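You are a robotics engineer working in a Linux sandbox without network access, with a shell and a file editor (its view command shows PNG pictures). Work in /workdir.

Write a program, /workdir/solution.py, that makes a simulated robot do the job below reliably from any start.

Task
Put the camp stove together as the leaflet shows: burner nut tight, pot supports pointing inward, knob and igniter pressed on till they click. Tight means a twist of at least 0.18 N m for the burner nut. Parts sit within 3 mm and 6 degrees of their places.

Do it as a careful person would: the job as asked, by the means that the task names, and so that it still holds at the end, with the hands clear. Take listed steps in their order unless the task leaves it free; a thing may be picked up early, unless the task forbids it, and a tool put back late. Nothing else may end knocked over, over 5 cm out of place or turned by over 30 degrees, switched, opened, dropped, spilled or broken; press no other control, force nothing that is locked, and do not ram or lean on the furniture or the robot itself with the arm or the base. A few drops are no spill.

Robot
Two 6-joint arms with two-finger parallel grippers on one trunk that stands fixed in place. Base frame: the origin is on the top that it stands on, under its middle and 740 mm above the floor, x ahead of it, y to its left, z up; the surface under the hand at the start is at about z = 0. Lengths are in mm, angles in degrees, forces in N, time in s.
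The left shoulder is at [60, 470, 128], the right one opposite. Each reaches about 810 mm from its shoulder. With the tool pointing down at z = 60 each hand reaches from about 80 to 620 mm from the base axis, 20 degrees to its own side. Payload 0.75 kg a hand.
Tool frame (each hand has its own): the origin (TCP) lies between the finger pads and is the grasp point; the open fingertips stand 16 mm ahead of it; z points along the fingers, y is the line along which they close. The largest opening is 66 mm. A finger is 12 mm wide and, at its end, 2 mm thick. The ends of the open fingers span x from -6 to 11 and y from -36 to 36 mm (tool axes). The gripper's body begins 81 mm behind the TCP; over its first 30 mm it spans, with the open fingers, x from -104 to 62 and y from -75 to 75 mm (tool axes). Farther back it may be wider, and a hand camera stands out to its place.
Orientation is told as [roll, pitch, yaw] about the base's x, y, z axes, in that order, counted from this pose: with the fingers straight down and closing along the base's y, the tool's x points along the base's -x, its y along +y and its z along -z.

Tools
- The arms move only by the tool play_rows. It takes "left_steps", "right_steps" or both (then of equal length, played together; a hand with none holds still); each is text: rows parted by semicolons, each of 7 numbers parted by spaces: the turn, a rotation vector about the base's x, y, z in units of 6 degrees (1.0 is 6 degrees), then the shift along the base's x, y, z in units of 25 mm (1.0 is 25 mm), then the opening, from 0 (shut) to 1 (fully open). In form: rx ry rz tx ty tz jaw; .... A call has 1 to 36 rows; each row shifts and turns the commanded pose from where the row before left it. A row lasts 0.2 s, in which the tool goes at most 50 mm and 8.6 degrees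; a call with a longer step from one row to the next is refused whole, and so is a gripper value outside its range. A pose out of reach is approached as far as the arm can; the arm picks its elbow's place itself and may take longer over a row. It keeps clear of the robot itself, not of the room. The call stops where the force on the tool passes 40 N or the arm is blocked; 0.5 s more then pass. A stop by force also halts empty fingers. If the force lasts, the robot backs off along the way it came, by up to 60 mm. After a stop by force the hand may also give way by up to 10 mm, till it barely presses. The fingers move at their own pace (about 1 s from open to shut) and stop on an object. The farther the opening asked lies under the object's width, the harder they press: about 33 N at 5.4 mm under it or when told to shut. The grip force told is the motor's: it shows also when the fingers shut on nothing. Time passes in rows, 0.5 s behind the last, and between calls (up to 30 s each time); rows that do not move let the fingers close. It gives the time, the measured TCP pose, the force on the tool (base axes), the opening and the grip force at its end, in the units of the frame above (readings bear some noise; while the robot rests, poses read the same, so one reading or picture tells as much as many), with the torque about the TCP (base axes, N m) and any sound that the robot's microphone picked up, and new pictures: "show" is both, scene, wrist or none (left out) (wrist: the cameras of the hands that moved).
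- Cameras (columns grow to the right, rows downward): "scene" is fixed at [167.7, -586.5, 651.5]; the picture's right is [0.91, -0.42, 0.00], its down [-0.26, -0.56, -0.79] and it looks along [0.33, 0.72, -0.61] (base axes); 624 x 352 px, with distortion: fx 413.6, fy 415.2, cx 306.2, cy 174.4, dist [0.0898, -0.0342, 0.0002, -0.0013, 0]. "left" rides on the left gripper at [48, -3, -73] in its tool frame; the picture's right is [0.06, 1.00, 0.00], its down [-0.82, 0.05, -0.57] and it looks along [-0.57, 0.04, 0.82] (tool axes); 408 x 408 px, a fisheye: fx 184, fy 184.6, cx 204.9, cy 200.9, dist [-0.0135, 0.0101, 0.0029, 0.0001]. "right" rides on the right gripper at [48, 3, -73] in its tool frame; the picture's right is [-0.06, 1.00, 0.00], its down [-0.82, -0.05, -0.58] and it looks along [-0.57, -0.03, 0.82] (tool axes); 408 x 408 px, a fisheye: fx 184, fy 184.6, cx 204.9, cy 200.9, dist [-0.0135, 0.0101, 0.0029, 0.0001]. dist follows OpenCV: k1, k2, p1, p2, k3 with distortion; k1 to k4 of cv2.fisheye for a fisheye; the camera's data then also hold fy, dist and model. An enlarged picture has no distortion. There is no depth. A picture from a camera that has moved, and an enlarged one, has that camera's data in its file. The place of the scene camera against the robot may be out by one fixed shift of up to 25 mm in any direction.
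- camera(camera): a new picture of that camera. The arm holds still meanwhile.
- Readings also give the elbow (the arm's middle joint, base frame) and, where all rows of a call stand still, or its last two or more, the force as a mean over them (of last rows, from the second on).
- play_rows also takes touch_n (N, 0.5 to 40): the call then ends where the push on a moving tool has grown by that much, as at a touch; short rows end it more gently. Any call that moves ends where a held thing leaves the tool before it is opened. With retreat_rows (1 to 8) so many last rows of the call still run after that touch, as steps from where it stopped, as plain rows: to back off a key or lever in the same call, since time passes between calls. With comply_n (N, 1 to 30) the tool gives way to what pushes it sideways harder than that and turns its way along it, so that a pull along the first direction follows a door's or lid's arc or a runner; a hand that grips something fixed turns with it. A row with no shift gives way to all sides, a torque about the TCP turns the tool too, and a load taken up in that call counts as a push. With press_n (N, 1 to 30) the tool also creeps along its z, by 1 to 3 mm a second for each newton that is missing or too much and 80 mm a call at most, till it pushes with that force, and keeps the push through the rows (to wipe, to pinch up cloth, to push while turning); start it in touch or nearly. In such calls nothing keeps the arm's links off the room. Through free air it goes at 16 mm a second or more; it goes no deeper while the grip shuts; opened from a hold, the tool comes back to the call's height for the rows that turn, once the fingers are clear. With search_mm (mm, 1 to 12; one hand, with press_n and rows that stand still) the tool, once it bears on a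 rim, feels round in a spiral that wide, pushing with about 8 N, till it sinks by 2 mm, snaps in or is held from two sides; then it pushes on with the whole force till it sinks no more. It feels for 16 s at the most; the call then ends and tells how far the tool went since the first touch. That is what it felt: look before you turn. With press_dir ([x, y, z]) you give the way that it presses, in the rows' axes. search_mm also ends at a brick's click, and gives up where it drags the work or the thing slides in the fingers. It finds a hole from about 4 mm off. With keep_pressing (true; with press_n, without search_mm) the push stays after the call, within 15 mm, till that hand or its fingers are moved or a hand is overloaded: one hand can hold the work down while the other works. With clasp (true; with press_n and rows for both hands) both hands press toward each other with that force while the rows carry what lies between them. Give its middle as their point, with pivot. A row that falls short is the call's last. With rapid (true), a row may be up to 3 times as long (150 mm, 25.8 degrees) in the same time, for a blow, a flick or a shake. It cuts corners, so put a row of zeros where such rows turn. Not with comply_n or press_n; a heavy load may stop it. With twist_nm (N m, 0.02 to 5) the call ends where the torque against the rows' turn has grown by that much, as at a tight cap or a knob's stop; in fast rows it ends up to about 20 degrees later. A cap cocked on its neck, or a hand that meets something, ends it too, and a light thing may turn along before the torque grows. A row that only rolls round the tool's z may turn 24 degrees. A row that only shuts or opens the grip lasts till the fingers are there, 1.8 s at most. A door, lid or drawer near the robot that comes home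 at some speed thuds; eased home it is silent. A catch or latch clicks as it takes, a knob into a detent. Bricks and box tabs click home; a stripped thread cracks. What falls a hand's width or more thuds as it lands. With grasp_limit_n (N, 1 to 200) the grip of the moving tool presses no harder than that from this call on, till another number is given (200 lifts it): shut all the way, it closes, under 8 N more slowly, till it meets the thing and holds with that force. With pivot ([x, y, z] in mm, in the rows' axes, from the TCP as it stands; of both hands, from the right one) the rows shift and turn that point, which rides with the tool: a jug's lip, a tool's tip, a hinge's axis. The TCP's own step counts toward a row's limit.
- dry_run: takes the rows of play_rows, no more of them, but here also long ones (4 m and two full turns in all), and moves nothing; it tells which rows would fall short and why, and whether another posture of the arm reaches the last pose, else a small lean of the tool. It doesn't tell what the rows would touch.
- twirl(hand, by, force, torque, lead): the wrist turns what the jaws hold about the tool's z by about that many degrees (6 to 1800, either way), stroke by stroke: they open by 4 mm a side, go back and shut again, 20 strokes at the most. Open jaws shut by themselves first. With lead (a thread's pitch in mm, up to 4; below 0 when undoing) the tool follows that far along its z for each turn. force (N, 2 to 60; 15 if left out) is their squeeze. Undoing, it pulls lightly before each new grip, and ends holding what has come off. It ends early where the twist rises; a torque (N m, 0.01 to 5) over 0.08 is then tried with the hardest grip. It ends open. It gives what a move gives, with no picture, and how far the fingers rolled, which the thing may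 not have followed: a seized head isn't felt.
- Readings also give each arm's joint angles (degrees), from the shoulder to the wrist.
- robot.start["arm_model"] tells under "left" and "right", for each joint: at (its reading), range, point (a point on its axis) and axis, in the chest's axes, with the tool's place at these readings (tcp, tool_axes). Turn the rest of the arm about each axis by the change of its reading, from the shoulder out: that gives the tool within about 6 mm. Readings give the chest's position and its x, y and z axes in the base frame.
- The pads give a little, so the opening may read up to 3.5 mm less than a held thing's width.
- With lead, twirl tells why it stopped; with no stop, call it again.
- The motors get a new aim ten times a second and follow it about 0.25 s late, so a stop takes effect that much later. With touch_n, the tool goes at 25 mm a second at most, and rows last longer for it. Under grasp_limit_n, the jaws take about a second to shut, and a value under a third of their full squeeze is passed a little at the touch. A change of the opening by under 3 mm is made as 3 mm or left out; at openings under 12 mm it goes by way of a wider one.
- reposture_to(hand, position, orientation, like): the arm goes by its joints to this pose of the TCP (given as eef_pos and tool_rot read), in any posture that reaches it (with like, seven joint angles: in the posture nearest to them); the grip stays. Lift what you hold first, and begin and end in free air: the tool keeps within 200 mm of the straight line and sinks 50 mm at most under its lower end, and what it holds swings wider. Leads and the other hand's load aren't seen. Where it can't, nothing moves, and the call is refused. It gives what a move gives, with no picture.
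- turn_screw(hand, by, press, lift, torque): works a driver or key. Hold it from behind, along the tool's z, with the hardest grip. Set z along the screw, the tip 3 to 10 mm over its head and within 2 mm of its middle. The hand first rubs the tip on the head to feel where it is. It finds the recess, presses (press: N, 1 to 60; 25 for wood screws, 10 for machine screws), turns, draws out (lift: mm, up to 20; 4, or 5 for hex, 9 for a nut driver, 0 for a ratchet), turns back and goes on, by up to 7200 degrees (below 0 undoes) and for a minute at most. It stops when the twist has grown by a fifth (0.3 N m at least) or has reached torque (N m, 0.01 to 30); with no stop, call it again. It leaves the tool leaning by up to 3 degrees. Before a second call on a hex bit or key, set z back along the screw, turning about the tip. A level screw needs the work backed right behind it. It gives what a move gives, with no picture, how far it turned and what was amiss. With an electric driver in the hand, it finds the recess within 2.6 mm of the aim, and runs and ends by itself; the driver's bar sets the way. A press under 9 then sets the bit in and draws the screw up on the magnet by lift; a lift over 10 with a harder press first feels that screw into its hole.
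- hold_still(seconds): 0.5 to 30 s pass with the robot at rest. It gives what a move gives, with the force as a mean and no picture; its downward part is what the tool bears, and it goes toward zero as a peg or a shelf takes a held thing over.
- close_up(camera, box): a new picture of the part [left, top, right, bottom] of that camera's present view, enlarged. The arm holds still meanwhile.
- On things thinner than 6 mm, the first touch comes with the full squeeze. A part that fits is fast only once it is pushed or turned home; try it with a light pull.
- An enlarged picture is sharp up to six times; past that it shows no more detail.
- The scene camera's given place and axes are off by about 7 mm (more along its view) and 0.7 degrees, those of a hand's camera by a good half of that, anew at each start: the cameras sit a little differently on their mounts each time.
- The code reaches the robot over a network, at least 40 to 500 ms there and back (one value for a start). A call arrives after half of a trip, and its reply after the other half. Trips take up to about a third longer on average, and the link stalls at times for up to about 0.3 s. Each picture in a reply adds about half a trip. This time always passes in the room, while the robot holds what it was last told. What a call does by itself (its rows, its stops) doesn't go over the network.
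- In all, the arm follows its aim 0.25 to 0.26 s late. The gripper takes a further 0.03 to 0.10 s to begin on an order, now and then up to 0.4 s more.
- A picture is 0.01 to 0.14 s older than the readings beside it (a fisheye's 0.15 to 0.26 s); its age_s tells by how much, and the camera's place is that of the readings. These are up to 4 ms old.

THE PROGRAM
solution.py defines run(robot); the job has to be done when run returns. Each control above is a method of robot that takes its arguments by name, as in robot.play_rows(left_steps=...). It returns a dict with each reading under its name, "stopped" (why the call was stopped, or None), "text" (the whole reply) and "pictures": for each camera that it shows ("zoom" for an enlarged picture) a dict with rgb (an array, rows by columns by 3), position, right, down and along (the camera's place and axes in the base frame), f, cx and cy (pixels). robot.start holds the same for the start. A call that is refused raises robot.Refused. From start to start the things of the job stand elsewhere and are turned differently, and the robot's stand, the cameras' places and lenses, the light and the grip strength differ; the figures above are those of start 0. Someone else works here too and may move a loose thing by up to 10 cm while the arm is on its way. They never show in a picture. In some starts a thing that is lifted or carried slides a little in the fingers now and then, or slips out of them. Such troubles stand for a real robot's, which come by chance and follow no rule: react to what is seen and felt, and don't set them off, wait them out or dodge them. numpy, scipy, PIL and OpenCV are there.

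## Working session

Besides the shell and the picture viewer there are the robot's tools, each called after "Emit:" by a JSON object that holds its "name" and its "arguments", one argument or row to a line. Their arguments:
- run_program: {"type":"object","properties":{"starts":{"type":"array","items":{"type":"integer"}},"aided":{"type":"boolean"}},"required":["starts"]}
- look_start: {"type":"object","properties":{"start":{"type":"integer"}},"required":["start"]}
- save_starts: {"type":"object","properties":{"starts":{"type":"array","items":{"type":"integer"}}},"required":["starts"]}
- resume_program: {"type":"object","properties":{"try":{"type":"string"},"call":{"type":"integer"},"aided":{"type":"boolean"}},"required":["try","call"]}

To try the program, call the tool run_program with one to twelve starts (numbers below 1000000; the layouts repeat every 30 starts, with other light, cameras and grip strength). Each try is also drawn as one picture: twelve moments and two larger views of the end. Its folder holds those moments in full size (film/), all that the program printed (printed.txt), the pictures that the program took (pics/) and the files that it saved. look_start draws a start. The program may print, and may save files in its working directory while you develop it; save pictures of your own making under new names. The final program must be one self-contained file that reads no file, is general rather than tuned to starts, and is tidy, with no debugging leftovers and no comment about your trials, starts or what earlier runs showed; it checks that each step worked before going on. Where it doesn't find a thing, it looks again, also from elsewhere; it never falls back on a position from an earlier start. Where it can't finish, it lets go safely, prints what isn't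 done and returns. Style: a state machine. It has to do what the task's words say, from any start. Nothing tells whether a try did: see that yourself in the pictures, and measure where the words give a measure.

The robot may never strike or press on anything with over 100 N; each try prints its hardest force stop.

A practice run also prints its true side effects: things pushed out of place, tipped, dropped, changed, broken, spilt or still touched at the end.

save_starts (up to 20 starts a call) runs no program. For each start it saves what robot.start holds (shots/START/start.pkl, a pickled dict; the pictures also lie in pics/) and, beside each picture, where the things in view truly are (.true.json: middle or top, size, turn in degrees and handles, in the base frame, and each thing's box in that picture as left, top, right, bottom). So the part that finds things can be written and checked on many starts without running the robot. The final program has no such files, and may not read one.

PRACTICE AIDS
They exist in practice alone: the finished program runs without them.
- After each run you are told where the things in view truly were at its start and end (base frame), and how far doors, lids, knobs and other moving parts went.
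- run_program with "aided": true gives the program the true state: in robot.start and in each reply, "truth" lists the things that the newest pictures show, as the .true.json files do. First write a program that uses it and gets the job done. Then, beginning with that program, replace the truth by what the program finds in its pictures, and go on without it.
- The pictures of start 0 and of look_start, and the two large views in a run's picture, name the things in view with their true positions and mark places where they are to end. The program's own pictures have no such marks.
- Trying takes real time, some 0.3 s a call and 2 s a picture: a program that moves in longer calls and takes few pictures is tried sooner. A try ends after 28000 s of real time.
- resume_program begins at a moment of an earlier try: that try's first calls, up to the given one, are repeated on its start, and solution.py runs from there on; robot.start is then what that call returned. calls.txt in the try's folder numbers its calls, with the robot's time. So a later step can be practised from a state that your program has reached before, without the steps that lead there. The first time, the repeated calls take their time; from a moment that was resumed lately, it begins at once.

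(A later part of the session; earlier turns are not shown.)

```bash
cd /workdir && ls && wc -l src/* && cat src/10_geometry.py src/20_shapes.py src/30_vision.py
```

```text
an0.py
an1.py
an2.py
an3.py
an4.py
an5.py
an6.py
an7.py
an8.py
build.py
calls.py
collect.py
dev
dims.py
ed.py
kin0.py
lay.py
lib0.py
lib1.py
maps.py
mont.py
moves.py
off.py
old
pics
psim.py
replay.py
runs
shots
snap.py
solution.py
src
src_013
start0
sv.py
t
taps.py
vw.py
  135 src/10_geometry.py
  310 src/20_shapes.py
  261 src/30_vision.py
  253 src/40_arm.py
  228 src/50_scene.py
  370 src/60_planner.py
  434 src/70_job.py
 1991 total
"""Puts a camp stove together with two arms, guided by the hand cameras.

Lengths are in mm and angles in degrees. A pose is a 4 x 4 matrix in the robot's
base frame unless its name says otherwise.
"""
from dataclasses import dataclass, replace
from enum import Enum, IntEnum, auto
from functools import cache, cached_property
from itertools import pairwise

import cv2
import numpy as np
from scipy.ndimage import map_coordinates
from scipy.optimize import least_squares
from scipy.spatial.transform import Rotation


class Trouble(Exception):
    """A step did not work out."""


# ---------------------------------------------------------------- geometry

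def shift(x=0.0, y=0.0, z=0.0):
    pose = np.eye(4)
    pose[:3, 3] = x, y, z
    return pose


def about_y(angle):
    c, s = np.cos(np.radians(angle)), np.sin(np.radians(angle))
    return np.array([[c, 0, s, 0], [0, 1, 0, 0], [-s, 0, c, 0], [0, 0, 0, 1]])


def about_z(angle):
    c, s = np.cos(np.radians(angle)), np.sin(np.radians(angle))
    return np.array([[c, -s, 0, 0], [s, c, 0, 0], [0, 0, 1, 0], [0, 0, 0, 1]])


def from_vector(vector):
    """The pose of a rotation vector and a shift, given as six numbers."""
    pose = shift(*vector[3:])
    pose[:3, :3] = Rotation.from_rotvec(np.radians(vector[:3])).as_matrix()
    return pose


def to_vector(pose):
    return np.r_[np.degrees(Rotation.from_matrix(pose[:3, :3]).as_rotvec()), pose[:3, 3]]


def inverse(pose):
    result = np.eye(4)
    result[:3, :3] = pose[:3, :3].T
    result[:3, 3] = -pose[:3, :3].T @ pose[:3, 3]
    return result


def carry(pose, points):
    """Points of the pose's own frame, told in the frame that the pose is given in."""
    return np.asarray(points, float) @ pose[:3, :3].T + pose[:3, 3]


def origin(pose):
    return pose[:3, 3]


def length(vectors):
    return np.linalg.norm(vectors, axis=-1)


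def unit(vectors):
    return vectors / np.maximum(length(vectors), 1e-9)[..., None]


def bearing(vector):
    return np.degrees(np.arctan2(vector[1], vector[0]))


def wrap(angle):
    return (angle + 180) % 360 - 180


def lean(pose):
    """How far the pose's z axis is from upright."""
    return np.degrees(np.arccos(np.clip(pose[2, 2], -1, 1)))


def angle_between(poses, pose):
    """How far each of the poses is turned against one pose."""
    return np.degrees(np.arccos(np.clip(((poses[..., :3, :3] * pose[:3, :3]).sum((-1, -2)) - 1) / 2, -1, 1)))


def turned_about(point, rotation, pose):
    """The pose, turned by a rotation vector about a point."""
    return from_vector(np.r_[rotation, point]) @ shift(*-np.asarray(point)) @ pose


def standing(x, y, yaw=0.0, z=0.0):
    return shift(x, y, z) @ about_z(yaw)


def pointing_down(yaw, tilt=0.0):
    """A tool whose camera looks toward yaw and whose fingers are raised that way by tilt."""
    return about_z(yaw) @ about_y(180 - tilt)


# -------------------------------------------------------------- kinematics

UPPER_ARM, ELBOW_SET, FOREARM, HAND = 300.0, 60.0, 300.0, 200.0
# Narrower than the joints' ranges: a stretched arm or a straight wrist moves badly.
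JOINT_LOW = np.array([-170.0, -95.0, 33.0, -150.0, 12.0, -172.0])
JOINT_HIGH = np.array([170.0, 68.0, 160.0, 150.0, 121.0, 172.0])


def forward(shoulder, q):
    return (shift(*shoulder) @ about_z(q[0]) @ about_y(q[1]) @ shift(ELBOW_SET, 0, UPPER_ARM)
            @ about_y(q[2]) @ shift(z=FOREARM)
            @ about_z(q[3]) @ about_y(q[4]) @ about_z(q[5]) @ shift(z=HAND))


def backward(shoulder, poses):
    """The joint angles of one or many tool poses, elbow up; the arm is straight if it is too far."""
    x, y, z = np.moveaxis(poses[..., :3, 3] - HAND * poses[..., :3, 2] - shoulder, -1, 0)
    upper, kink = np.hypot(UPPER_ARM, ELBOW_SET), np.arctan2(ELBOW_SET, UPPER_ARM)
    bend = np.arccos(np.clip((x * x + y * y + z * z - upper ** 2 - FOREARM ** 2) / (2 * upper * FOREARM), -1, 1))
    turn = np.arctan2(y, x)
    rise = np.arctan2(np.hypot(x, y), z) - np.arctan2(FOREARM * np.sin(bend), upper + FOREARM * np.cos(bend))
    side = np.stack([-np.sin(turn), np.cos(turn), 0 * turn], -1)
    along = np.stack([np.cos(turn) * np.sin(rise + bend), np.sin(turn) * np.sin(rise + bend), np.cos(rise + bend)], -1)
    hand = np.stack([np.cross(side, along), side, along], -2) @ poses[..., :3, :3]
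    return np.degrees(np.stack([turn, rise - kink, bend + kink, np.arctan2(hand[..., 1, 2], hand[..., 0, 2]),
                                np.arccos(np.clip(hand[..., 2, 2], -1, 1)),
                                np.arctan2(hand[..., 2, 1], -hand[..., 2, 0])], -1))


# ------------------------------------------------------------ solids and edges

@dataclass(frozen=True)
class Solid:
    """A box between two corners in its pose's frame, or the upright cylinder within that box."""
    low: np.ndarray
    high: np.ndarray
    round: bool
    pose: np.ndarray

    def moved(self, pose):
        return replace(self, pose=pose @ self.pose)

    def distance(self, points):
        points = carry(inverse(self.pose), points)
        gaps = np.maximum(self.low - points, points - self.high)
        if self.round:
            gaps = np.stack([length(points[..., :2]) - self.high[0], gaps[..., 2]], -1)
        return length(np.maximum(gaps, 0)) + np.minimum(gaps.max(-1), 0)

    def hides(self, points, eye, margin):
        """Which points the solid, grown by the margin, hides from the eye."""
        points, eye = carry(inverse(self.pose), points), carry(inverse(self.pose), eye)
        ray = np.where(np.abs(eye - points) < 1e-6, 1e-6, eye - points)
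        enter, leave = np.sort([(self.low - margin - points) / ray, (self.high + margin - points) / ray], axis=0)
        enter, leave = np.maximum(enter.max(1), 0), np.minimum(leave.min(1), 1)
        if not self.round:
            return enter < leave
        nearest = np.clip(-(points * ray)[:, :2].sum(1) / (ray[:, :2] ** 2).sum(1), enter, leave)
        return (enter < leave) & (length((points + nearest[:, None] * ray)[:, :2]) < self.high[0] + margin)


def box(low, high):
    return Solid(np.array(low, float), np.array(high, float), False, np.eye(4))


def cylinder(radius, low, high, x=0.0, y=0.0):
    return Solid(np.array([-radius, -radius, low]), np.array([radius, radius, high]), True, shift(x, y))


def footprint(solids, height):
    """Gives a function that tells how far points of the table lie outside the solids' cut at this height."""
    return lambda points: np.min([solid.distance(points + (0, 0, height)) for solid in solids], axis=0)


def unhidden(points, eye, solids, margin):
    seen = np.ones(len(points), bool)
    for solid in solids:
        seen &= ~solid.hides(points, eye, margin)
    return seen


# What an edge's inner side has more of than its outer side, as red, green, blue.
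ANY, WHITER, GREENER = np.zeros(3), np.array([0.4, 0.4, 0.8]), np.array([-1.2, 1.0, 0.2])
DARKER, YELLOWER, BLUER = np.full(3, -0.6), np.array([0.9, 0.4, 0]), np.array([-0.8, 0, 1.3])


def edge_line(start, end, count, inward=(0, 0, 0), contrast=ANY):
    """Edge samples, one to a row: place, direction, inner side and contrast."""
    start, end = np.array(start, float), np.array(end, float)
    along = 0.1 + 0.8 * (np.arange(count) + 0.5) / count
    return np.c_[start + along[:, None] * (end - start),
                 np.tile(np.r_[unit(end - start), unit(np.array(inward, float)), contrast], (count, 1))]


def edge_arc(centre, radius, count, contrast=ANY, first=0.0, last=360.0):
    angle = np.radians(np.linspace(first, last, count, endpoint=False))
    out = np.c_[np.cos(angle), np.sin(angle), 0 * angle]
    return np.c_[centre + radius * out, np.cross([0, 0, 1], out), -out, np.tile(contrast, (count, 1))]


def edge_rectangle(half_x, half_y, counts, contrast):
    edges = []
    for s in (1, -1):
        edges.append(edge_line((-half_x, s * half_y, 0), (half_x, s * half_y, 0), counts[0], (0, -s, 0), contrast))
        edges.append(edge_line((s * half_x, -half_y, 0), (s * half_x, half_y, 0), counts[1], (-s, 0, 0), contrast))
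    return np.vstack(edges)


def carry_edges(pose, edges):
    turn = pose[:3, :3].T
    return np.c_[carry(pose, edges[:, :3]), edges[:, 3:6] @ turn, edges[:, 6:9] @ turn, edges[:, 9:]]


# ---------------------------------------------------------------- the hand

# The fingertips' middle and end in the tool frame, and the widest opening.
TIP_X, TIP_Z, OPENING = 3.5, 16.0, 66.0
FINGERTIPS = shift(TIP_X, 0, TIP_Z)


def finger_corners(width, side):
    """A finger's outline as its camera sees it, from its back over the tip to its far edge."""
    corners = np.array([(8.76, 10.8, -4), (4.97, 1.38, TIP_Z), (4.97, -0.07, TIP_Z),
                        (-4.96, -0.07, TIP_Z), (-12, 1.87, -4)])
    return (corners + (TIP_X, width / 2, 0)) * (1, side, 1)


def finger_edges(width):
    edges = []
    for side in (1, -1):
        back, outer, near, far, flank = finger_corners(width, side)
        edges += [edge_line(back, outer, 12, (0, 0, -1), DARKER), edge_line(outer, near, 2, (0, 0, -1), DARKER),
                  edge_line(near, far, 12, (0, side, 0), DARKER), edge_line(far, flank, 12, (0, side, 0), DARKER)]
    return np.vstack(edges)


def behind_fingers(points, eye, width, margin=0.012):
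    """Which points, given in the tool frame, lie in line with a finger as seen from the eye."""
    rays = unit(points - eye)
    hidden = np.zeros(len(points), bool)
    for side in (1, -1):
        corners = finger_corners(width, side) - eye
        normals = unit(np.cross(corners[:-1], corners[1:]))
        normals *= np.sign(normals @ (corners[0] + corners[-1]))[:, None]
        hidden |= (rays @ normals.T > -margin).all(-1)
    return hidden


@cache
def hand_balls(width):
    """Balls that cover the hand at an opening: their middles in the tool frame, and their radii."""
    balls = []
    for back in (0, 5, 10, 16, 23, 31, 40, 50, 61):
        balls += [(x, side * (width / 2 + out), TIP_Z - back, 0.6 + 0.09 * back)
                  for x in np.linspace(-1.5 - 0.385 * back, 8.5 + 0.35 * back, 3)
                  for out in (0, min(2 + 0.46 * back, 26)) for side in (1, -1)]
    balls += [(x, y, z, 8) for x, z in ((-18, -68), (2, -68), (22, -68), (-18, -95), (22, -95))
              for y in np.linspace(-74, 74, 11)]
    balls += [(x, y, z, 6) for x in (44, 62) for y in (-8, 8) for z in (-70, -91)]
    balls += [(x, y, z, 8) for x in np.linspace(-33, -111, 6) for y in (-21, 0, 21) for z in (-92, -133)]
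    balls += [(0, 0, z, 45) for z in (-130, -165, -200)]
    balls = np.array(balls)
    return balls[:, :3], balls[:, 3]


def opening_for(shape):
    return min(OPENING, shape.width + (12 if shape.lying else 17))


@dataclass(frozen=True, eq=False)
class Grip:
    """A way to hold a thing."""
    held: np.ndarray    # the thing's pose in the tool frame
    tilt: float         # between the fingers and the thing's axis
    cost: float


def grip_down_to(height, tilt, yaw=0.0, cost=0.0, x=TIP_X):
    """The grip whose fingertips reach down to this height, with the thing's z axis at the tool's x."""
    inset = 5.0
    height += inset * (abs(np.cos(np.radians(tilt))) + abs(np.sin(np.radians(tilt))))
    return Grip(inverse(shift(z=height) @ pointing_down(yaw, tilt) @ shift(-x, 0, inset - TIP_Z)), tilt, cost)


# --------------------------------------------------------------- the things

class Colour(IntEnum):
    WOOD = 0
    DARK = 1
    GREY = 2
    BRASS = 3
    COPPER = 4
    RED = 5
    GREEN = 6
    HIDDEN = 7


ANY_SPIN = np.array([about_z(angle) for angle in range(0, 360, 10)])
TILTS = {0: 0.0, 10: 0.15, 20: 0.4, 30: 0.9, 40: 1.8, -15: 0.8}     # and what each costs


class Turned:
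    """A round part. Its frame has the origin at the middle of its foot and z along its axis."""
    spins = ANY_SPIN

    def __init__(self, name, cylinders, circles, paint, bite, tilts=TILTS):
        """Takes its cylinders (radius, from z, to z), the circles that show as edges (radius, z), the
        colours that show on circles (colour, radius, z), and how far below its top the fingertips reach."""
        self.name, self.cylinders, self.circles, self.paint, self.bite = name, cylinders, circles, paint, bite
        self.solids = [cylinder(*sizes) for sizes in cylinders]
        self.radius = max(radius for radius, _, _ in cylinders)
        self.height = max(high for _, _, high in cylinders)
        self.width = 2 * self.radius
        self.colour = paint[0][0]
        self.grips = [grip_down_to(self.height - bite, tilt, cost=cost) for tilt, cost in tilts.items()]
        self.landmarks = np.vstack([edge_arc((0, 0, z), self.radius, 8)[:, :3] for z in (0, self.height)])
        # How it rests on the table: a slim part on its side, another on its foot.
        self.lying = self.height > self.width
        self.rest = shift(z=self.radius) @ about_y(90) @ shift(z=-self.height / 2) if self.lying else np.eye(4)

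    def edges(self, eye):
        """The edges that are seen from the eye, in the thing's frame."""
        edges = [edge_arc((0, 0, z), radius, int(14 + 2 * radius)) for radius, z in self.circles]
        for radius, low, high in self.cylinders:
            spread = np.degrees(np.arccos(min(1.0, radius / max(length(eye[:2]), 1e-6))))
            if spread > 30:
                for side in (1, -1):
                    x, y, _ = carry(about_z(bearing(eye) + side * spread), (radius, 0, 0))
                    edges.append(edge_line((x, y, low), (x, y, high), int(2 + (high - low) / 2.5)))
        edges = np.vstack(edges)
        return edges[unhidden(edges[:, :3], eye, self.solids, -0.15)]


class Support:
    """A pot support. Its frame has the origin under its leg and its arm along -x."""
    name, width, radius, bite, lying = "pot support", 5.0, 30.0, 48.0, False
    rest, spins = np.eye(4), np.eye(4)[None]
    solids = [box((-7, -2.5, 0), (7, 2.5, 72)), box((-30, -2.5, 58), (10, 2.5, 72))]
    landmarks = np.array([(7, 0, 0), (-7, 0, 0), (10, 0, 74), (-30, 0, 74)], float)
    # Held low, it does not swing in the pads. The camera sees the foot only from the side without the arm.
    grips = [grip_down_to(26, tilt, yaw, cost)
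             for tilt, yaw, cost in ((0, 180, 0), (15, 180, 1.5), (-15, 180, 2), (0, 0, 4), (15, 0, 4.5))]

    def edges(self, eye):
        ridge = [(9.85, 73.9)] + [(10 - 4 * k, 74 - 1.2 * (k % 2)) for k in range(1, 10)] + [(-29.85, 73.9)]
        # From afar its top mirrors the bright ceiling; in the hand, whatever is near.
        contrast, across, along = (BLUER, 2, 3) if length(eye - (0, 0, 74)) > 85 else (ANY, 5, 1)
< truncated lines 402-469 >
...inder(105, 0, 25, 55, 470), cylinder(105, 0, 25, 55, -470),
         cylinder(70, 25, 170, 60, 470), cylinder(70, 25, 170, 60, -470)]


@dataclass(frozen=True, eq=False)
class Seat:
    """Where a part belongs."""
    pose: np.ndarray    # in the stove's frame
    entry: float        # how far above it the part first meets the stove
    perch: float = 0.0  # how far above it the part rests till it is screwed or clicked home


def post_seat(height, perch=0.0):
    return Seat(shift(z=height), STOVE.post_top - height, perch)


SOCKET_SEATS = [Seat(socket @ shift(z=-15), 15) for socket in STOVE.sockets]

# The leaflet's steps: each part and the seats that it may take.
STEPS = ([(COLLAR, [post_seat(22)]), (GUARD, [post_seat(40)]), (HEAD, [post_seat(43)]), (DISC, [post_seat(66)]),
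          (NUT, [post_seat(75, 6.4)])] + 4 * [(SUPPORT, SOCKET_SEATS)]
         + [(IGNITER, [Seat(shift(*STOVE.hole[:2], 7.5), 13, 1.1)]),
            (KNOB, [Seat(shift(*STOVE.stem[:2], 21), 13, 1.0)])])


# ------------------------------------------------------------------ vision

TABLE_COLOUR = np.array([1.0, 0.9, 0.75], np.float32)
# Each Colour against the table's, in logarithms: brightness, red over green, blue over green.
TINTS = np.array([(-0.08, 0.01, -0.03), (-0.78, -0.10, 0.20), (-0.03, -0.08, 0.13), (-0.08, 0.05, -0.50),
                  (-0.30, 0.26, -0.39), (-0.65, 0.64, 0.09), (-0.22, -0.37, 0.0)], np.float32)
CELL = 2.0  # of the maps in which things are sought


def camera_pose(picture):
    pose = shift(*picture["position"])
    axes = np.array([picture["right"], picture["down"], picture["along"]], float).T
    pose[:3, :3] = Rotation.from_matrix(axes).as_matrix()
    return pose


def lens_pixels(picture, points):
    """Where points of the camera's frame show in a picture."""
    centre = np.array([picture["cx"], picture["cy"]])
    if picture.get("model") != "fisheye":
        return centre + picture["f"] * points[..., :2] / np.maximum(points[..., 2:], 1e-3)
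    off = np.maximum(length(points[..., :2]), 1e-9)
    angle = np.arctan2(off, points[..., 2])
    bent = angle * np.polyval(np.r_[picture["dist"][::-1], 1], angle ** 2)
    return centre + points[..., :2] * (bent / off)[..., None] * (picture["f"], picture["fy"])


def wood_colour(rgb):
    """The table's colour in a picture, or None if too little of it shows."""
    pixels = cv2.blur(rgb.astype(np.float32), (3, 3))[::3, ::3].reshape(-1, 3) + 1
    red, green, blue = pixels.T
    wood = (red > 70) & (red < 252) & (np.abs(green / red - 0.9) < 0.08) & (np.abs(blue / red - 0.76) < 0.12)
    return np.median(pixels[wood], axis=0) if wood.mean() > 0.12 else None


def classify(colours):
    """The Colour nearest to each of these balanced colours."""
    red, green, blue = np.moveaxis(np.log((colours + 0.03) / (TABLE_COLOUR + 0.03)), -1, 0)
    tints = np.stack([green, red - green, blue - green], -1)
    return length((tints[..., None, :] - TINTS) * np.float32([0.35, 1.0, 0.8])).argmin(-1)


def map_cells(xs, ys, height):
    x, y = np.meshgrid(xs, ys, indexing="ij")
    return np.stack([x, y, np.full(x.shape, height)], -1)


def best_place(cells, inner, outer, outline, reach, yaws):
    """Lays an outline over a map at each place and yaw; gives the best score and that pose.

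    outline(points) tells how far points lie outside the thing, which is no wider than reach
    about its origin. The score is the mean of inner within it plus the mean of outer round it.
    """
    span = CELL * np.arange(-int(reach / CELL) - 8, int(reach / CELL) + 9)
    best = -np.inf, None
    for yaw in yaws:
        gap = outline(carry(about_z(-yaw), map_cells(span, span, 0.0)))
        within, around = (gap < 0).astype(np.float32), ((gap > 4) & (gap < 14)).astype(np.float32)
        scores = (cv2.filter2D(inner, -1, within / within.sum(), borderType=cv2.BORDER_CONSTANT)
                  + cv2.filter2D(outer, -1, around / around.sum(), borderType=cv2.BORDER_CONSTANT))
        if scores.max() > best[0]:
            best = scores.max(), standing(*cells.reshape(-1, 3)[scores.argmax(), :2], yaw)
    return best


@dataclass
class Match:
    """A shape laid over a picture."""
    pose: np.ndarray
    share: float        # of its visible edge samples, those that were found
    found: int
    spread: np.ndarray  # covariance of the pose, in its own frame


class View:
    """A hand camera's picture, balanced on the table's colour, with the camera's true place."""

    def __init__(self, picture, arm):
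        self.picture = picture
        self.joints = backward(arm.shoulder, camera_pose(picture) @ inverse(arm.told_mount))
        self.arm = arm
        self.width = arm.width
        self.colour = picture["rgb"].astype(np.float32) * (TABLE_COLOUR / arm.wood)
        self.smooth = cv2.GaussianBlur(self.colour, (0, 0), 0.8)
        self.size = np.array(self.colour.shape[1::-1])

    @property
    def tool(self):
        return self.arm.pose_at(self.joints)

    @property
    def camera(self):
        return self.tool @ self.arm.mount

    def eye_in(self, pose):
        return carry(inverse(pose), origin(self.camera))

    def pixels(self, pose, points):
        return lens_pixels(self.picture, carry(inverse(self.camera) @ pose, points))

    def shows(self, pose, points, blockers):
        """Which points of a thing are in the picture and behind neither a finger nor a blocker."""
        pixels = self.pixels(pose, points)
        return (((pixels > 3) & (pixels < self.size - 4)).all(-1)
                & ~behind_fingers(carry(inverse(self.tool) @ pose, points), origin(self.arm.mount), self.width)
                & unhidden(carry(pose, points), origin(self.camera), blockers, 1.0))

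    def colours_at(self, pose, points):
        x, y = np.clip(np.rint(self.pixels(pose, points)), 0, self.size - 1).astype(int).T
        return self.smooth[y, x]

    # Seeking things in a wide picture

    @cached_property
    def labels(self):
        """The Colour of each pixel; the hand and the picture's rim count as hidden."""
        labels = classify(self.colour)
        y, x = np.indices(labels.shape)
        labels[(np.hypot(x - self.picture["cx"], y - self.picture["cy"]) > 185) | (y > 330)] = Colour.HIDDEN
        for side in (1, -1):
            tip = self.pixels(self.tool, finger_corners(self.width, side)[2])
            out, down = side * (x - tip[0]), y - tip[1]
            labels[(out > 0.25 * down - 7) & (down > 0.2 * out - 7)] = Colour.HIDDEN
        return labels

    def labels_at(self, points):
        x, y = np.moveaxis(np.clip(np.rint(self.pixels(np.eye(4), points)), 0, self.size - 1).astype(int), -1, 0)
        return self.labels[y, x]

    def seek(self, colour, height, outline, reach, yaws=(0,), known=()):
        """Seeks an outline of this colour at this height, apart from the known solids; see best_place."""
        x, y, _ = carry(self.camera, (0, 0, 170))
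        cells = map_cells(np.arange(x - 300, min(x + 300, 720), CELL), np.arange(y - 300, y + 300, CELL), height)
        labels = self.labels_at(cells)
        coloured = np.flatnonzero(labels == colour)
        free = unhidden(cells.reshape(-1, 3)[coloured], origin(self.camera), known, 5.0)
        labels.flat[coloured[~free]] = Colour.HIDDEN
        gains = np.full(len(Colour), 0.3, np.float32)
        gains[[Colour.WOOD, Colour.HIDDEN, colour]] = -0.3, -0.5, 1.0
        return best_place(cells, gains[labels], -(labels == colour).astype(np.float32), outline, reach, yaws)

    # Fitting a shape's edges

    def _normals(self, pose, edges):
        """The samples' pixels, and the directions across their edges toward the inner side."""
        here, ahead, inner = self.pixels(pose, edges[:, :3] + 0.1 * np.stack([0 * edges[:, :3], edges[:, 3:6],
                                                                              edges[:, 6:9]]))
        normals = unit(ahead - here)[:, ::-1] * (-1, 1)
        return here, normals * np.where(((inner - here) * normals).sum(1) < 0, -1, 1)[:, None]

    @staticmethod
    def _strength(step, contrast):
        return np.where(contrast.any(-1), (step * contrast).sum(-1), length(step))

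    def _candidates(self, pose, edges, reach, turns):
        """The few poses within reach (along the pose's axes) at which the edges fit roughly."""
        middle = edges[:, :3].mean(0)
        eye = self.eye_in(pose)
        distance = length(eye - middle)
        sight = unit(eye - middle)
        across = unit(np.cross(sight, (0.1, 0.2, 1.0)))
        axes = np.array([across, np.cross(sight, across), sight])
        pixel = 1 / length(np.diff(self.pixels(pose, [middle, middle + across]), axis=0))[0]
        blur = np.clip(max(reach) / pixel / 16, 1.5, 4.0)
        step = 1.3 * blur * pixel
        steps = step * np.array([1, 1, min(8.0, 0.7 * distance / length(edges[:, :3] - middle).max())])
        counts = (np.abs(axes) @ reach / steps).astype(int)
        grid = np.stack(np.meshgrid(*[s * np.arange(-n, n + 1) for s, n in zip(steps, counts)]), -1).reshape(-1, 3) @ axes
        grid = grid[(np.abs(grid) <= np.array(reach) + step).all(1)].astype(np.float32)
        soft = cv2.GaussianBlur(self.colour, (0, 0), blur)
        slope_y, slope_x = (np.pad(s * 2.5 * blur, ((1, 1), (1, 1), (0, 0))) for s in np.gradient(soft, axis=(0, 1)))
        few = edges[::1 + len(edges) // 130]
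        contrast = few[:, 9:].astype(np.float32)
        found = []
        for turn in turns:
            turned = pose @ turned_about(middle, turn, np.eye(4))
            normals = self._normals(turned, few)[1].astype(np.float32)
            for some in np.array_split(grid, 1 + len(grid) // 3000):
                pixels = np.rint(self.pixels(turned, few[:, :3] + some[:, None])) + 1
                x, y = np.clip(pixels, 0, self.size + 1).astype(int).transpose(2, 0, 1)
                rise = slope_x[y, x] * normals[:, :1] + slope_y[y, x] * normals[:, 1:]
                score = np.tanh(self._strength(rise, contrast) / 0.3).sum(1)
                found += [(score[i], turned, some[i]) for i in np.argsort(-score)[:12]]
        chosen = []
        for _, turned, move in sorted(found, key=lambda item: -item[0]):
            if len(chosen) < 4 and all(np.abs(axes @ (move - other) / steps).max() > 1.5 for _, other in chosen):
                chosen.append((turned, move))
        return [turned @ shift(*move) for turned, move in chosen], 2 * blur

    def _trace(self, pose, edges, reach):
        """For each sample, the nearest strong edge within reach (pixels) across it."""
        pixels, normals = self._normals(pose, edges)
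        offsets = np.arange(-np.ceil(reach) - 1.5, np.ceil(reach) + 1.6, 0.5)
        x, y = (pixels[:, None] + offsets[:, None] * normals[:, None]).transpose(2, 0, 1)
        profile = np.stack([map_coordinates(self.smooth[..., c], [y, x], order=1, mode="nearest") for c in range(3)], -1)
        strength = self._strength(profile[:, 4:] - profile[:, :-4], edges[:, None, 9:])
        before, peak, after, offsets = strength[:, :-2], strength[:, 1:-1], strength[:, 2:], offsets[3:-3]
        worth = np.where((peak >= before) & (peak > after) & (peak > 0.045), np.sqrt(np.abs(peak)), 0)
        best = (np.arange(len(edges)), (worth * np.exp(-(offsets / reach) ** 2)).argmax(1))
        fine = 0.25 * (before - after)[best] / np.minimum((before - 2 * peak + after)[best], -1e-9)
        ok = worth[best] > 0
        return ok, (pixels + (offsets[best[1]] + np.where(ok, fine, 0))[:, None] * normals)[ok], normals[ok]

    def _refine(self, pose, outline, expected, doubt, reach):
        """Draws the outline onto the picture's edges, held to the expected pose by its doubt."""
        nudges = [from_vector(1e-3 * axis) for axis in np.eye(6)]
        prior = np.diag(1 / np.square(doubt))
        for span in (reach, 0.7 * reach, 0.5 * reach, 2.5, 2.0):
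            span = max(span, 2.0)
            edges = outline(pose)
            if len(edges) < 12:
                return None
            ok, marks, normals = self._trace(pose, edges, span)
            points = edges[ok, :3]
            for _ in range(3):
                moved = np.stack([points] + [carry(nudge, points) for nudge in nudges])
                gaps = ((self.pixels(pose, moved) - marks) * normals).sum(-1)
                jacobian = (gaps[1:] - gaps[0]).T / 1e-3
                weights = 1 / (1 + (gaps[0] / (0.3 * span)) ** 2) / (0.5 * span) ** 2
                information = jacobian.T @ (weights[:, None] * jacobian)
                pull = jacobian.T @ (weights * gaps[0]) + prior @ to_vector(inverse(expected) @ pose)
                pose = pose @ from_vector(-np.linalg.solve(information + prior, pull))
        found = np.exp(-(gaps[0] / 1.3) ** 2).sum()
        return Match(pose, found / len(edges), int(found), np.linalg.inv(information + 1e-4 * np.eye(6)))

    def match(self, expected, edges_from, reach, doubt, turns=((0, 0, 0),), blockers=None):
        """Finds a shape near its expected pose; edges_from(eye) gives its edges in its own frame.

        It is sought within reach along its axes and at these turns (rotation vectors). doubt is how
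        far each of its three turns and three shifts may be off. Without blockers, nothing hides it.
        """
        def outline(pose):
            edges = edges_from(self.eye_in(pose))
            return edges if blockers is None else edges[self.shows(pose, edges[:, :3], blockers)]

        nothing = Match(expected, 0.0, 0, np.eye(6))
        if len(outline(expected)) < 12:
            return nothing
        starts, span = self._candidates(expected, outline(expected), reach, turns)
        matches = [self._refine(start, outline, expected, np.array(doubt, float), span) for start in starts]
        return max(filter(None, matches), key=lambda match: match.share * match.found, default=nothing)

    def match_resting(self, shape, expected, blockers, reach, swivel=0.0, sag=0.5, rise=5.0):
        """Finds a thing that may have slid by reach, swivelled, risen or sunk, and seem tilted by sag."""
        up = expected[2, :3]
        upright = np.abs(up) > 0.7
        turns = np.linspace(-swivel, swivel, 1 + 2 * int(swivel / 3))[:, None] * up
        doubt = np.r_[np.where(upright, swivel + 2, sag), np.where(upright, rise, reach)]
        return self.match(expected, shape.edges, np.where(upright, rise, reach), doubt, turns, blockers)

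    def paint_share(self, shape, pose, blockers):
        """How much of a round part's paint shows in its own colour at this pose."""
        shares = []
        for colour, radius, height in shape.paint:
            points = edge_arc((0, 0, height), radius, 24)[:, :3]
            points = points[self.shows(pose, points, blockers) & unhidden(points, self.eye_in(pose), shape.solids, -0.15)]
            if len(points):
                shares.append(np.mean(classify(self.colours_at(pose, points)) == colour))
        return np.mean(shares) if shares else 0.0
```

```bash
cd /workdir && cat src/40_arm.py src/50_scene.py
```

```text
# -------------------------------------------------------------------- arms

# How far each joint's command must lead before friction lets the joint move.
STICTION = np.array([0.08, 0.60, 0.27, 0.11, 0.13, 0.09])
STIFFNESS = np.radians([43e3, 265e3, 227e3, 10e3, 37e3, 10.4e3])   # N mm for a degree of lead
SAG = np.array([0, 1.3, 0, 0, 0, 0])    # how far the joints hang below their commands


class Link:
    """The way to the robot; it keeps the newest readings and counts the clicks that are heard."""

    def __init__(self, robot):
        self.robot = robot
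        self.readings = dict(robot.start)
        self.snaps = 0

    def call(self, control, **arguments):
        try:
            reply = getattr(self.robot, control)(**arguments)
        except self.robot.Refused as refusal:
            raise Trouble(f"{control} was refused: {refusal}") from refusal
        self.readings.update(reply)
        self.snaps += any(line.startswith("heard") and ("snap" in line or "click" in line)
                          for line in reply["text"].splitlines())
        return reply


class Arm:
    """One arm. Its poses are true ones: the readings, put right by what its camera has seen."""

    def __init__(self, link, side):
        self.link, self.side = link, side
        start = link.robot.start
        self.shoulder = np.add(start["arm_model"][side]["point"][1], start["chest position"])
        self.sign = np.sign(self.shoulder[1])
        self.lens = start["pictures"][side]
        self.told_mount = inverse(self._read_pose()) @ camera_pose(self.lens)
        self.fingers_mount = self.mount = self.told_mount
        self.offsets = np.zeros(6)
        self.aim = self.joints
        self.jaw = OPENING
        self.wood = np.array([195.0, 175.0, 146.0], np.float32)
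        self.balance(self.lens)

    def _read_pose(self):
        pose = shift(*self.link.readings[self.side + "_eef_pos"])
        pose[:3, :3] = Rotation.from_euler("xyz", self.link.readings[self.side + "_tool_rot"], degrees=True).as_matrix()
        return pose @ about_y(180)

    @property
    def joints(self):
        return backward(self.shoulder, self._read_pose())

    @property
    def width(self):
        return self.link.readings[self.side + "_width"]

    @property
    def push(self):
        """The force with which the hand bears down, friction included."""
        return self.link.readings[self.side + "_force"][2]

    @property
    def twist(self):
        """The torque with which the hand turns what it holds clockwise."""
        return -np.dot(self.link.readings[self.side + "_wrist_torque"], self.pose[:3, 2])

    @property
    def pose(self):
        return self.pose_at(self.joints)

    def pose_at(self, joints):
        return forward(self.shoulder, joints + self.offsets)

    def joints_for(self, poses):
        return backward(self.shoulder, poses) - self.offsets

    def slack(self, poses):
        """How far the joint nearest to its limit is from it at each pose; below 0 it is out of reach."""
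        joints = self.joints_for(poses)
        return np.minimum(joints - JOINT_LOW, JOINT_HIGH - joints).min(-1)

    def azimuth(self, point):
        return bearing(np.asarray(point)[:2] - self.shoulder[:2])

    # Moving

    def _rows(self, aims):
        """The rows that take the command through these joint angles, cut to the allowed size."""
        rows, last = [], self.aim
        for aim in aims:
            a, b = forward(self.shoulder, last - SAG), forward(self.shoulder, aim - SAG)
            most = 8.0 if (aim - last)[:5].any() else 22.0
            pieces = 1 + int(max(angle_between(a, b) / most, length(origin(b) - origin(a)) / 45))
            for k in range(1, pieces + 1):
                b = forward(self.shoulder, last + (aim - last) * k / pieces - SAG)
                numbers = np.r_[to_vector(b @ inverse(a))[:3] / 6, (origin(b) - origin(a)) / 25, self.jaw / OPENING]
                rows.append(" ".join(f"{number:.4f}" for number in numbers))
                a = b
            last = aim
        return rows

    def command(self, aims, **options):
        """Plays commanded joint angles and gives the reply."""
        rows = self._rows(aims)
        self.aim = np.array(aims[-1])
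        for first in range(0, len(rows), 36):
            reply = self.link.call("play_rows", **{self.side + "_steps": ";".join(rows[first:first + 36])}, **options)
            if reply["stopped"] or "out of reach" in reply["text"]:
                self.aim = self.joints
                break
        return reply

    def follow(self, path, rest=1, touching=False, **options):
        """Moves through joint angles, each joint's command leading by its friction."""
        before = self.joints
        lead = np.clip(self.aim - before, -STICTION, STICTION)
        aims, last = [], before
        for k, joints in enumerate(path):
            ahead = path[min(k + 1, len(path) - 1)] - last
            lead = np.where(np.abs(ahead) > 0.04, np.sign(ahead) * STICTION, lead)
            aims.append(joints + lead)
            last = joints
        reply = self.command(aims + aims[-1:] * rest, **options)
        if not touching:
            if reply["stopped"] or "out of reach" in reply["text"]:
                raise Trouble(f"the {self.side} arm was held up ({reply['stopped'] or 'out of reach'})")
            now = self.joints
            moved = (now - before) * np.sign(lead) > 0.12
            self.aim = now + np.where(moved, np.sign(lead) * STICTION, np.clip(self.aim - now, -STICTION, STICTION))
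        return reply

    def line(self, start, end, step):
        """Joint angles along the straight way between two poses, easing in and out."""
        turn, move = to_vector(end @ inverse(start))[:3], origin(end) - origin(start)
        count = 1 + int(1.3 * max(length(move) / step, length(turn) / 6))
        share = np.arange(1, count + 1) / count
        share = 0.4 * share + 0.6 * share ** 2 * (3 - 2 * share)
        return [self.joints_for(shift(*s * move) @ turned_about(origin(start), s * turn, start)) for s in share]

    def swing(self, start, end):
        """Joint angles along the joints' own straight way between two poses."""
        first, last = self.joints_for(start), self.joints_for(end)
        count = 1 + int(max(np.abs(last - first).max() / 7, length(origin(end) - origin(start)) / 32))
        return [first + (last - first) * k / count for k in range(1, count + 1)]

    def glide(self, pose, step=15.0, **options):
        return self.follow(self.line(self.pose, pose, step), **options)

    def settle(self, pose, point=FINGERTIPS, across=0.6, height=1.0):
        """Corrects the hand till a point of it is where it would be at the pose, asking less with each try."""
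        for ease in np.linspace(1, 2.5, 8):
            miss = origin(self.pose @ point) - origin(pose @ point)
            if length(miss[:2]) < ease * across and abs(miss[2]) < ease * height:
                return
            self.follow([self.joints_for(pose)], rest=2)

    def strain(self, joints, point, force):
        """The lead that makes the joints push with this force (a vector) at a point of the tool."""
        places = np.array([origin(self.pose_at(joints + nudge) @ point) for nudge in 1e-3 * np.eye(6)])
        rates = (places - origin(self.pose_at(joints) @ point)) / 1e-3
        return np.degrees(rates @ force) / STIFFNESS

    def press(self, pose, point, force, rows=6):
        """Moves toward the pose while a downward push at a point of the tool grows to this force."""
        start, joints = self.aim, self.joints_for(pose)
        strain = self.strain(joints, point, (0, 0, -force))
        end = joints + strain + np.clip(3 * strain, -STICTION, STICTION)
        return self.command([start + (end - start) * min(1, k / rows) for k in range(1, rows + 3)])

    def roll(self, angle, step=8.0, **options):
        """Turns the wrist alone, to this commanded angle."""
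        start, count = self.aim, 1 + int(abs(angle - self.aim[5]) / step)
        return self.command([np.r_[start[:5], start[5] + (angle - start[5]) * min(1, k / count)]
                             for k in range(1, count + 3)], **options)

    def relax(self):
        self.command([self.joints] * 2)

    def set_jaw(self, width):
        self.jaw = float(np.clip(width, 0, OPENING))
        self.command([self.aim] * 2)

    # Seeing

    def balance(self, picture):
        wood = wood_colour(picture["rgb"])
        if wood is not None:
            self.wood = wood

    def look(self):
        picture = self.link.call("camera", camera=self.side)["pictures"][self.side]
        self.balance(picture)
        return View(picture, self)

    def look_at(self, points, margin=0.0):
        """An enlarged picture that takes in these points and a margin round them."""
        local = carry(inverse(self.pose @ self.mount), np.atleast_2d(points))
        pixels = lens_pixels(self.lens, local)
        extra = self.lens["f"] * np.arctan(margin / length(local))[:, None]
        low, high = (pixels - extra).min(0), (pixels + extra).max(0)
        middle, half = (low + high) / 2, np.maximum((high - low) / 2, 34)
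        margins = np.where(half < 45, 15, 45)   # a wide picture is stretched too much near the rim
        low, high = np.clip(middle - half, margins, 320), np.clip(middle + half, 88, 408 - margins)
        reply = self.link.call("close_up", camera=self.side, box=[int(v) for v in np.r_[low, high]])
        return View(reply["pictures"]["zoom"], self)

    def find_fingers(self):
        """Finds where the camera really sits, from how the open fingers show in it."""
        edges = carry_edges(inverse(FINGERTIPS), finger_edges(self.width))
        view = self.look_at(carry(self.pose @ FINGERTIPS, edges[:, :3]), 12)
        expected = view.tool @ FINGERTIPS
        match = view.match(expected, lambda eye: edges, (14, 12, 14), (0.3, 0.3, 0.3, 8, 8, 8))
        if match.share < 0.6:
            raise Trouble(f"the {self.side} camera does not make out its fingers")
        self.fingers_mount = self.mount = FINGERTIPS @ inverse(match.pose) @ view.camera


class Calibration:
    """Works out the arms' joint offsets from the poses in which their cameras saw the stove."""
    DOUBT = np.r_[[1.8] * 6, [0.25] * 3, 0.7, 0.7, 0.3]
    LOOSENESS = np.diag(np.square([0.15, 0.15, 0.15, 0.7, 0.7, 0.7]))

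    def __init__(self, arms, stove):
        self.arms = arms
        self.errors = np.zeros((len(arms), 12))     # of each arm's joints and camera mount
        self.place = np.r_[origin(stove)[:2], bearing(stove[:3, 0])]
        self.sightings = []

    def _mount(self, index, errors):
        return FINGERTIPS @ from_vector(errors[6:]) @ inverse(FINGERTIPS) @ self.arms[index].fingers_mount

    def _misfits(self, unknowns):
        errors, stove = unknowns[:-3].reshape(self.errors.shape), standing(*unknowns[-3:])
        mounts = [self._mount(index, row) for index, row in enumerate(errors)]
        parts = [(errors / self.DOUBT).ravel()]
        for index, joints, camera_in_stove, weight in self.sightings:
            camera = forward(self.arms[index].shoulder, joints + errors[index, :6]) @ mounts[index]
            parts.append(weight @ to_vector(camera_in_stove @ inverse(camera) @ stove))
        return np.concatenate(parts)

    def add(self, view, match):
        """Takes in a sighting of the stove and gives how far it is from the best fit."""
        weight = np.linalg.inv(np.linalg.cholesky(match.spread + self.LOOSENESS))
        self.sightings.append((self.arms.index(view.arm), view.joints, inverse(match.pose) @ view.camera, weight))
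        fit = least_squares(self._misfits, np.r_[self.errors.ravel(), self.place], loss="soft_l1", f_scale=2.0,
                            xtol=1e-5, ftol=1e-4)
        self.errors, self.place = fit.x[:-3].reshape(self.errors.shape), fit.x[-3:]
        for index, arm in enumerate(self.arms):
            arm.offsets, arm.mount = self.errors[index, :6], self._mount(index, self.errors[index])
        return length(fit.fun[-6:])


# ------------------------------------------------------- what stands where

GOOD_SHARE = 0.5    # of a thing's edges must be found for it to count as seen


@dataclass(eq=False)
class Piece:
    """A thing of the job, and what is known about it."""
    shape: object
    seats: list = ()
    carrier: object = None      # the arm or piece that it rides on; None on the table
    place: np.ndarray = None    # its pose on the carrier
    lost: bool = True
    seat: Seat = None           # the seat that it has been put on
    firm: bool = False          # it needs no more pressing or screwing
    home: bool = False          # and it has been seen to sit right
    misses: int = 0             # looks in a row that did not find it

    @property
    def pose(self):
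        return self.place if self.carrier is None else self.carrier.pose @ self.place

    @property
    def solids(self):
        return [solid.moved(self.pose) for solid in self.shape.solids]

    @property
    def loose(self):
        return self.carrier is None and isinstance(self.shape, Turned)

    @property
    def clearance(self):
        """How far above its seat it is."""
        return origin(self.place)[2] - origin(self.seat.pose)[2]

    def ride(self, carrier, pose):
        self.carrier, self.place = carrier, pose if carrier is None else inverse(carrier.pose) @ pose
        self.lost = False

    def slide_to(self, seen):
        """Takes over the place and yaw at which it was seen; it stays level and at its height."""
        pose = self.pose
        turn = to_vector(seen @ inverse(pose))[2]
        self.ride(self.carrier, shift(*(origin(seen) - origin(pose))[:2]) @ turned_about(origin(pose), (0, 0, turn), pose))

    def put_on(self, stove, seat, height=0.0):
        self.ride(stove, stove.pose @ seat.pose @ shift(z=max(height, 0)))
        self.seat = seat

    def lose(self):
        """It is not where it was thought to be."""
        self.carrier, self.place = None, self.pose
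        self.lost, self.seat, self.firm, self.home = True, None, False, False


class Scene:
    """The things on the table, and the ways to find them in pictures."""

    def __init__(self):
        self.stove, self.block, self.leaflet = Piece(STOVE), Piece(BLOCK), Piece(LEAFLET)
        self.parts = [Piece(shape, seats) for shape, seats in STEPS]
        self.nut, self.igniter = (self.alike(shape)[0] for shape in (NUT, IGNITER))
        self.supports = self.alike(SUPPORT)
        for support, slot in zip(self.supports, BLOCK.slots):
            support.carrier, support.place, support.lost = self.block, slot, False

    def alike(self, shape):
        return [part for part in self.parts if part.shape is shape]

    def before(self, part):
        return self.parts[:self.parts.index(part)]

    def riders(self, carrier):
        return [part for part in self.parts if part.carrier is carrier]

    def known(self, but=()):
        return [piece for piece in [self.stove, self.block, self.leaflet] + self.parts
                if not piece.lost and piece not in but and not (piece.carrier is self.block and self.block.lost)]

    def solids(self, but=()):
        return ROBOT + [solid for piece in self.known(but) for solid in piece.solids]

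    def free_seats(self, part):
        taken = [other.seat for other in self.parts]
        return [seat for seat in part.seats if seat not in taken]

    def due(self):
        """The part of the first step that is not done; of like parts, one that is in hand or on its seat."""
        waiting = [part for part in self.parts if not part.home]
        alike = [part for part in waiting if part.shape is waiting[0].shape]
        return min(alike, key=lambda part: (not isinstance(part.carrier, Arm), part.seat is None, part.lost), default=None)

    def missing(self):
        return [piece for piece in [self.stove, self.block] + self.parts if piece.lost]

    def blockers(self, piece):
        """What may hide a piece, apart from itself."""
        return [solid for solid in self.solids(but=[piece]) if solid.distance(origin(piece.pose)) < 200]

    # Finding a thing near where it is expected

    def _match(self, arm, piece, expected, reach, **doubts):
        view = arm.look_at(carry(expected, piece.shape.landmarks), reach + 3)
        match = view.match_resting(piece.shape, expected, self.blockers(piece), reach, **doubts)
        piece.misses = 0 if match.share > GOOD_SHARE else piece.misses + 1
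        if piece.misses:
            if piece.seat is None or piece.misses > 3:
                (self.block if piece.carrier is self.block else piece).lose()
            raise Trouble(f"the {piece.shape.name} is not seen where it was")
        return match.pose

    def locate(self, arm, piece, reach, swivel, carrier_too=True):
        """Looks at a piece and gives its pose as this arm sees it."""
        if piece.seat:
            return self.locate_on(arm, piece, self.locate(arm, self.stove, reach, swivel) if carrier_too else self.stove.pose)
        upright_round = isinstance(piece.shape, Turned) and not piece.shape.lying
        pose = self._match(arm, piece, piece.pose, reach, swivel=0 if upright_round else swivel)
        if piece.carrier is self.block:
            self.block.slide_to(pose @ inverse(piece.place))
        else:
            piece.slide_to(pose)
        return pose

    def locate_on(self, arm, part, stove):
        """Looks at a part on its seat, given the stove's pose as this arm sees it."""
        pose = self._match(arm, part, stove @ part.place, 2.5, sag=2.0, rise=8)
        part.put_on(self.stove, part.seat, origin(inverse(stove @ part.seat.pose) @ pose)[2])
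        return pose

    def see_in_hand(self, arm, part, reach):
        """Looks how a held part sits in the fingers, which close along its y axis; tells if it was made out."""
        view = arm.look_at(carry(part.pose, part.shape.landmarks), reach + 4)
        expected = view.tool @ part.place
        blockers = None if part.shape is SUPPORT else self.blockers(part)   # its narrow face shows between the pads
        best = view.match(expected, part.shape.edges, (reach, 1.5, reach), (1, 4, 1, reach, 1.5, reach), blockers=blockers)
        if best.share < 0.8:
            for turn in range(-18, 19, 6):
                slid = view.match(expected, part.shape.edges, (12, 1.5, 12), (1, 20, 1, 12, 1.5, 12), [(0, turn, 0)], blockers)
                if slid.share > best.share + 0.06 and slid.found > best.found:
                    best = slid
        if best.share > GOOD_SHARE:
            part.place = inverse(view.tool) @ best.pose
        return best.share > GOOD_SHARE

    # Seeking in a wide picture; each find is confirmed in an enlarged one

    def seek(self, view, piece):
        if piece is self.stove:
            self._seek_stove(view)
        elif piece is self.block:
            self._seek_block(view)
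        elif isinstance(piece.shape, Turned):
            self._seek_part(view, piece)

    @staticmethod
    def spot_stove(view):
        """The stove's rough pose in a wide picture, or None."""
        score, pose = view.seek(Colour.GREEN, STOVE.top, footprint(STOVE.solids[:2], 10), 140, range(0, 360, 10))
        return pose if score > 0.62 else None

    def sight_stove(self, arm, rough):
        """An enlarged view of the stove and its match, for an arm that may be far from where it is read."""
        view = arm.look_at(carry(rough, STOVE.landmarks), 20)
        self.stove.place = rough
        return view, view.match_resting(STOVE, rough, self.blockers(self.stove), 18, swivel=9, sag=4, rise=22)

    def _seek_stove(self, view):
        rough = self.spot_stove(view)
        if rough is not None:
            match = self.sight_stove(view.arm, rough)[1]
            if match.share > GOOD_SHARE:
                self.stove.slide_to(match.pose)

    def _seek_block(self, view):
        supports = self.riders(self.block)
        tops = [box((-31, -3.5, 60), (11, 3.5, 80)).moved(support.place) for support in supports]
        first = self.block.place is None
        yaws = np.arange(0, 180, 5) if first else bearing(self.block.place[:3, 0]) + np.arange(-45, 46, 5)
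        score, pose = view.seek(Colour.GREY, 79.5, footprint(tops, 76), 70, yaws, self.solids())
        if score < 0.3:
            return
        if first:
            spots = [edge_arc(BLOCK.hole, radius, 12)[:, :3] for radius in (3, 8)]
            pose = min(pose, pose @ about_z(180), key=lambda side: view.colours_at(side, np.vstack(spots)).sum(1).min())
        slot = min((support.place for support in supports), key=lambda place: view.eye_in(pose @ place)[1] ** 2)
        close = view.arm.look_at(carry(pose @ slot, SUPPORT.landmarks), 14)
        match = close.match_resting(SUPPORT, pose @ slot, [BLOCK.solids[0].moved(pose)], 8, swivel=6, sag=1.5, rise=8)
        if match.share > GOOD_SHARE:
            self.block.place = pose
            self.block.slide_to(match.pose @ inverse(slot))

    def _seek_part(self, view, part):
        shape = part.shape
        height = shape.radius + 2 if shape.lying else shape.height - 1
        outline = footprint([solid.moved(shape.rest) for solid in shape.solids], height)
        known = self.solids()
        score, place = view.seek(shape.colour, height, outline, 30, range(0, 360, 30) if shape.lying else (0,), known)
        if score < 0.42:
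            return
        close = view.arm.look_at(carry(place @ shape.rest, shape.landmarks), 14)
        alike = [other for other in self.parts if other.carrier is None and isinstance(other.shape, Turned)
                 and other.shape.colour == shape.colour and abs(other.shape.radius - shape.radius) < 2]
        guesses = [place @ about_z(yaw) @ shape.rest for yaw in (range(0, 360, 45) if shape.lying else (0,))]
        fits = []
        for other in alike:
            for guess in guesses:
                match = close.match_resting(other.shape, guess, known, 12, swivel=12 * shape.lying, sag=1.0)
                fits.append((match.share * close.paint_share(other.shape, match.pose, known), match, other, guess))
        worth, match, other, guess = max(fits, key=lambda fit: fit[0])
        if worth > 0.35 and match.share > GOOD_SHARE:
            news = other.lost
            other.place = guess
            other.slide_to(match.pose)
            if part.lost and news:
                self._seek_part(view, part)

    def find_leaflet(self, views):
        """Finds the leaflet's stand by where the table is covered in all of these wide pictures."""
        cells = map_cells(np.arange(380, 750, CELL), np.arange(-560, 560, CELL), 0.0)
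        labels = np.array([view.labels_at(cells) for view in views])
        table = (labels == Colour.WOOD).any(0).astype(np.float32)
        covered = (labels != Colour.HIDDEN).any(0) - table
        front = footprint([box((0, -210, -9), (90, 210, 9))], 0)
        score, pose = best_place(cells, covered - table, table, front, 230, range(-20, 21, 2))
        if score > 0.5:
            self.leaflet.ride(None, pose)
```

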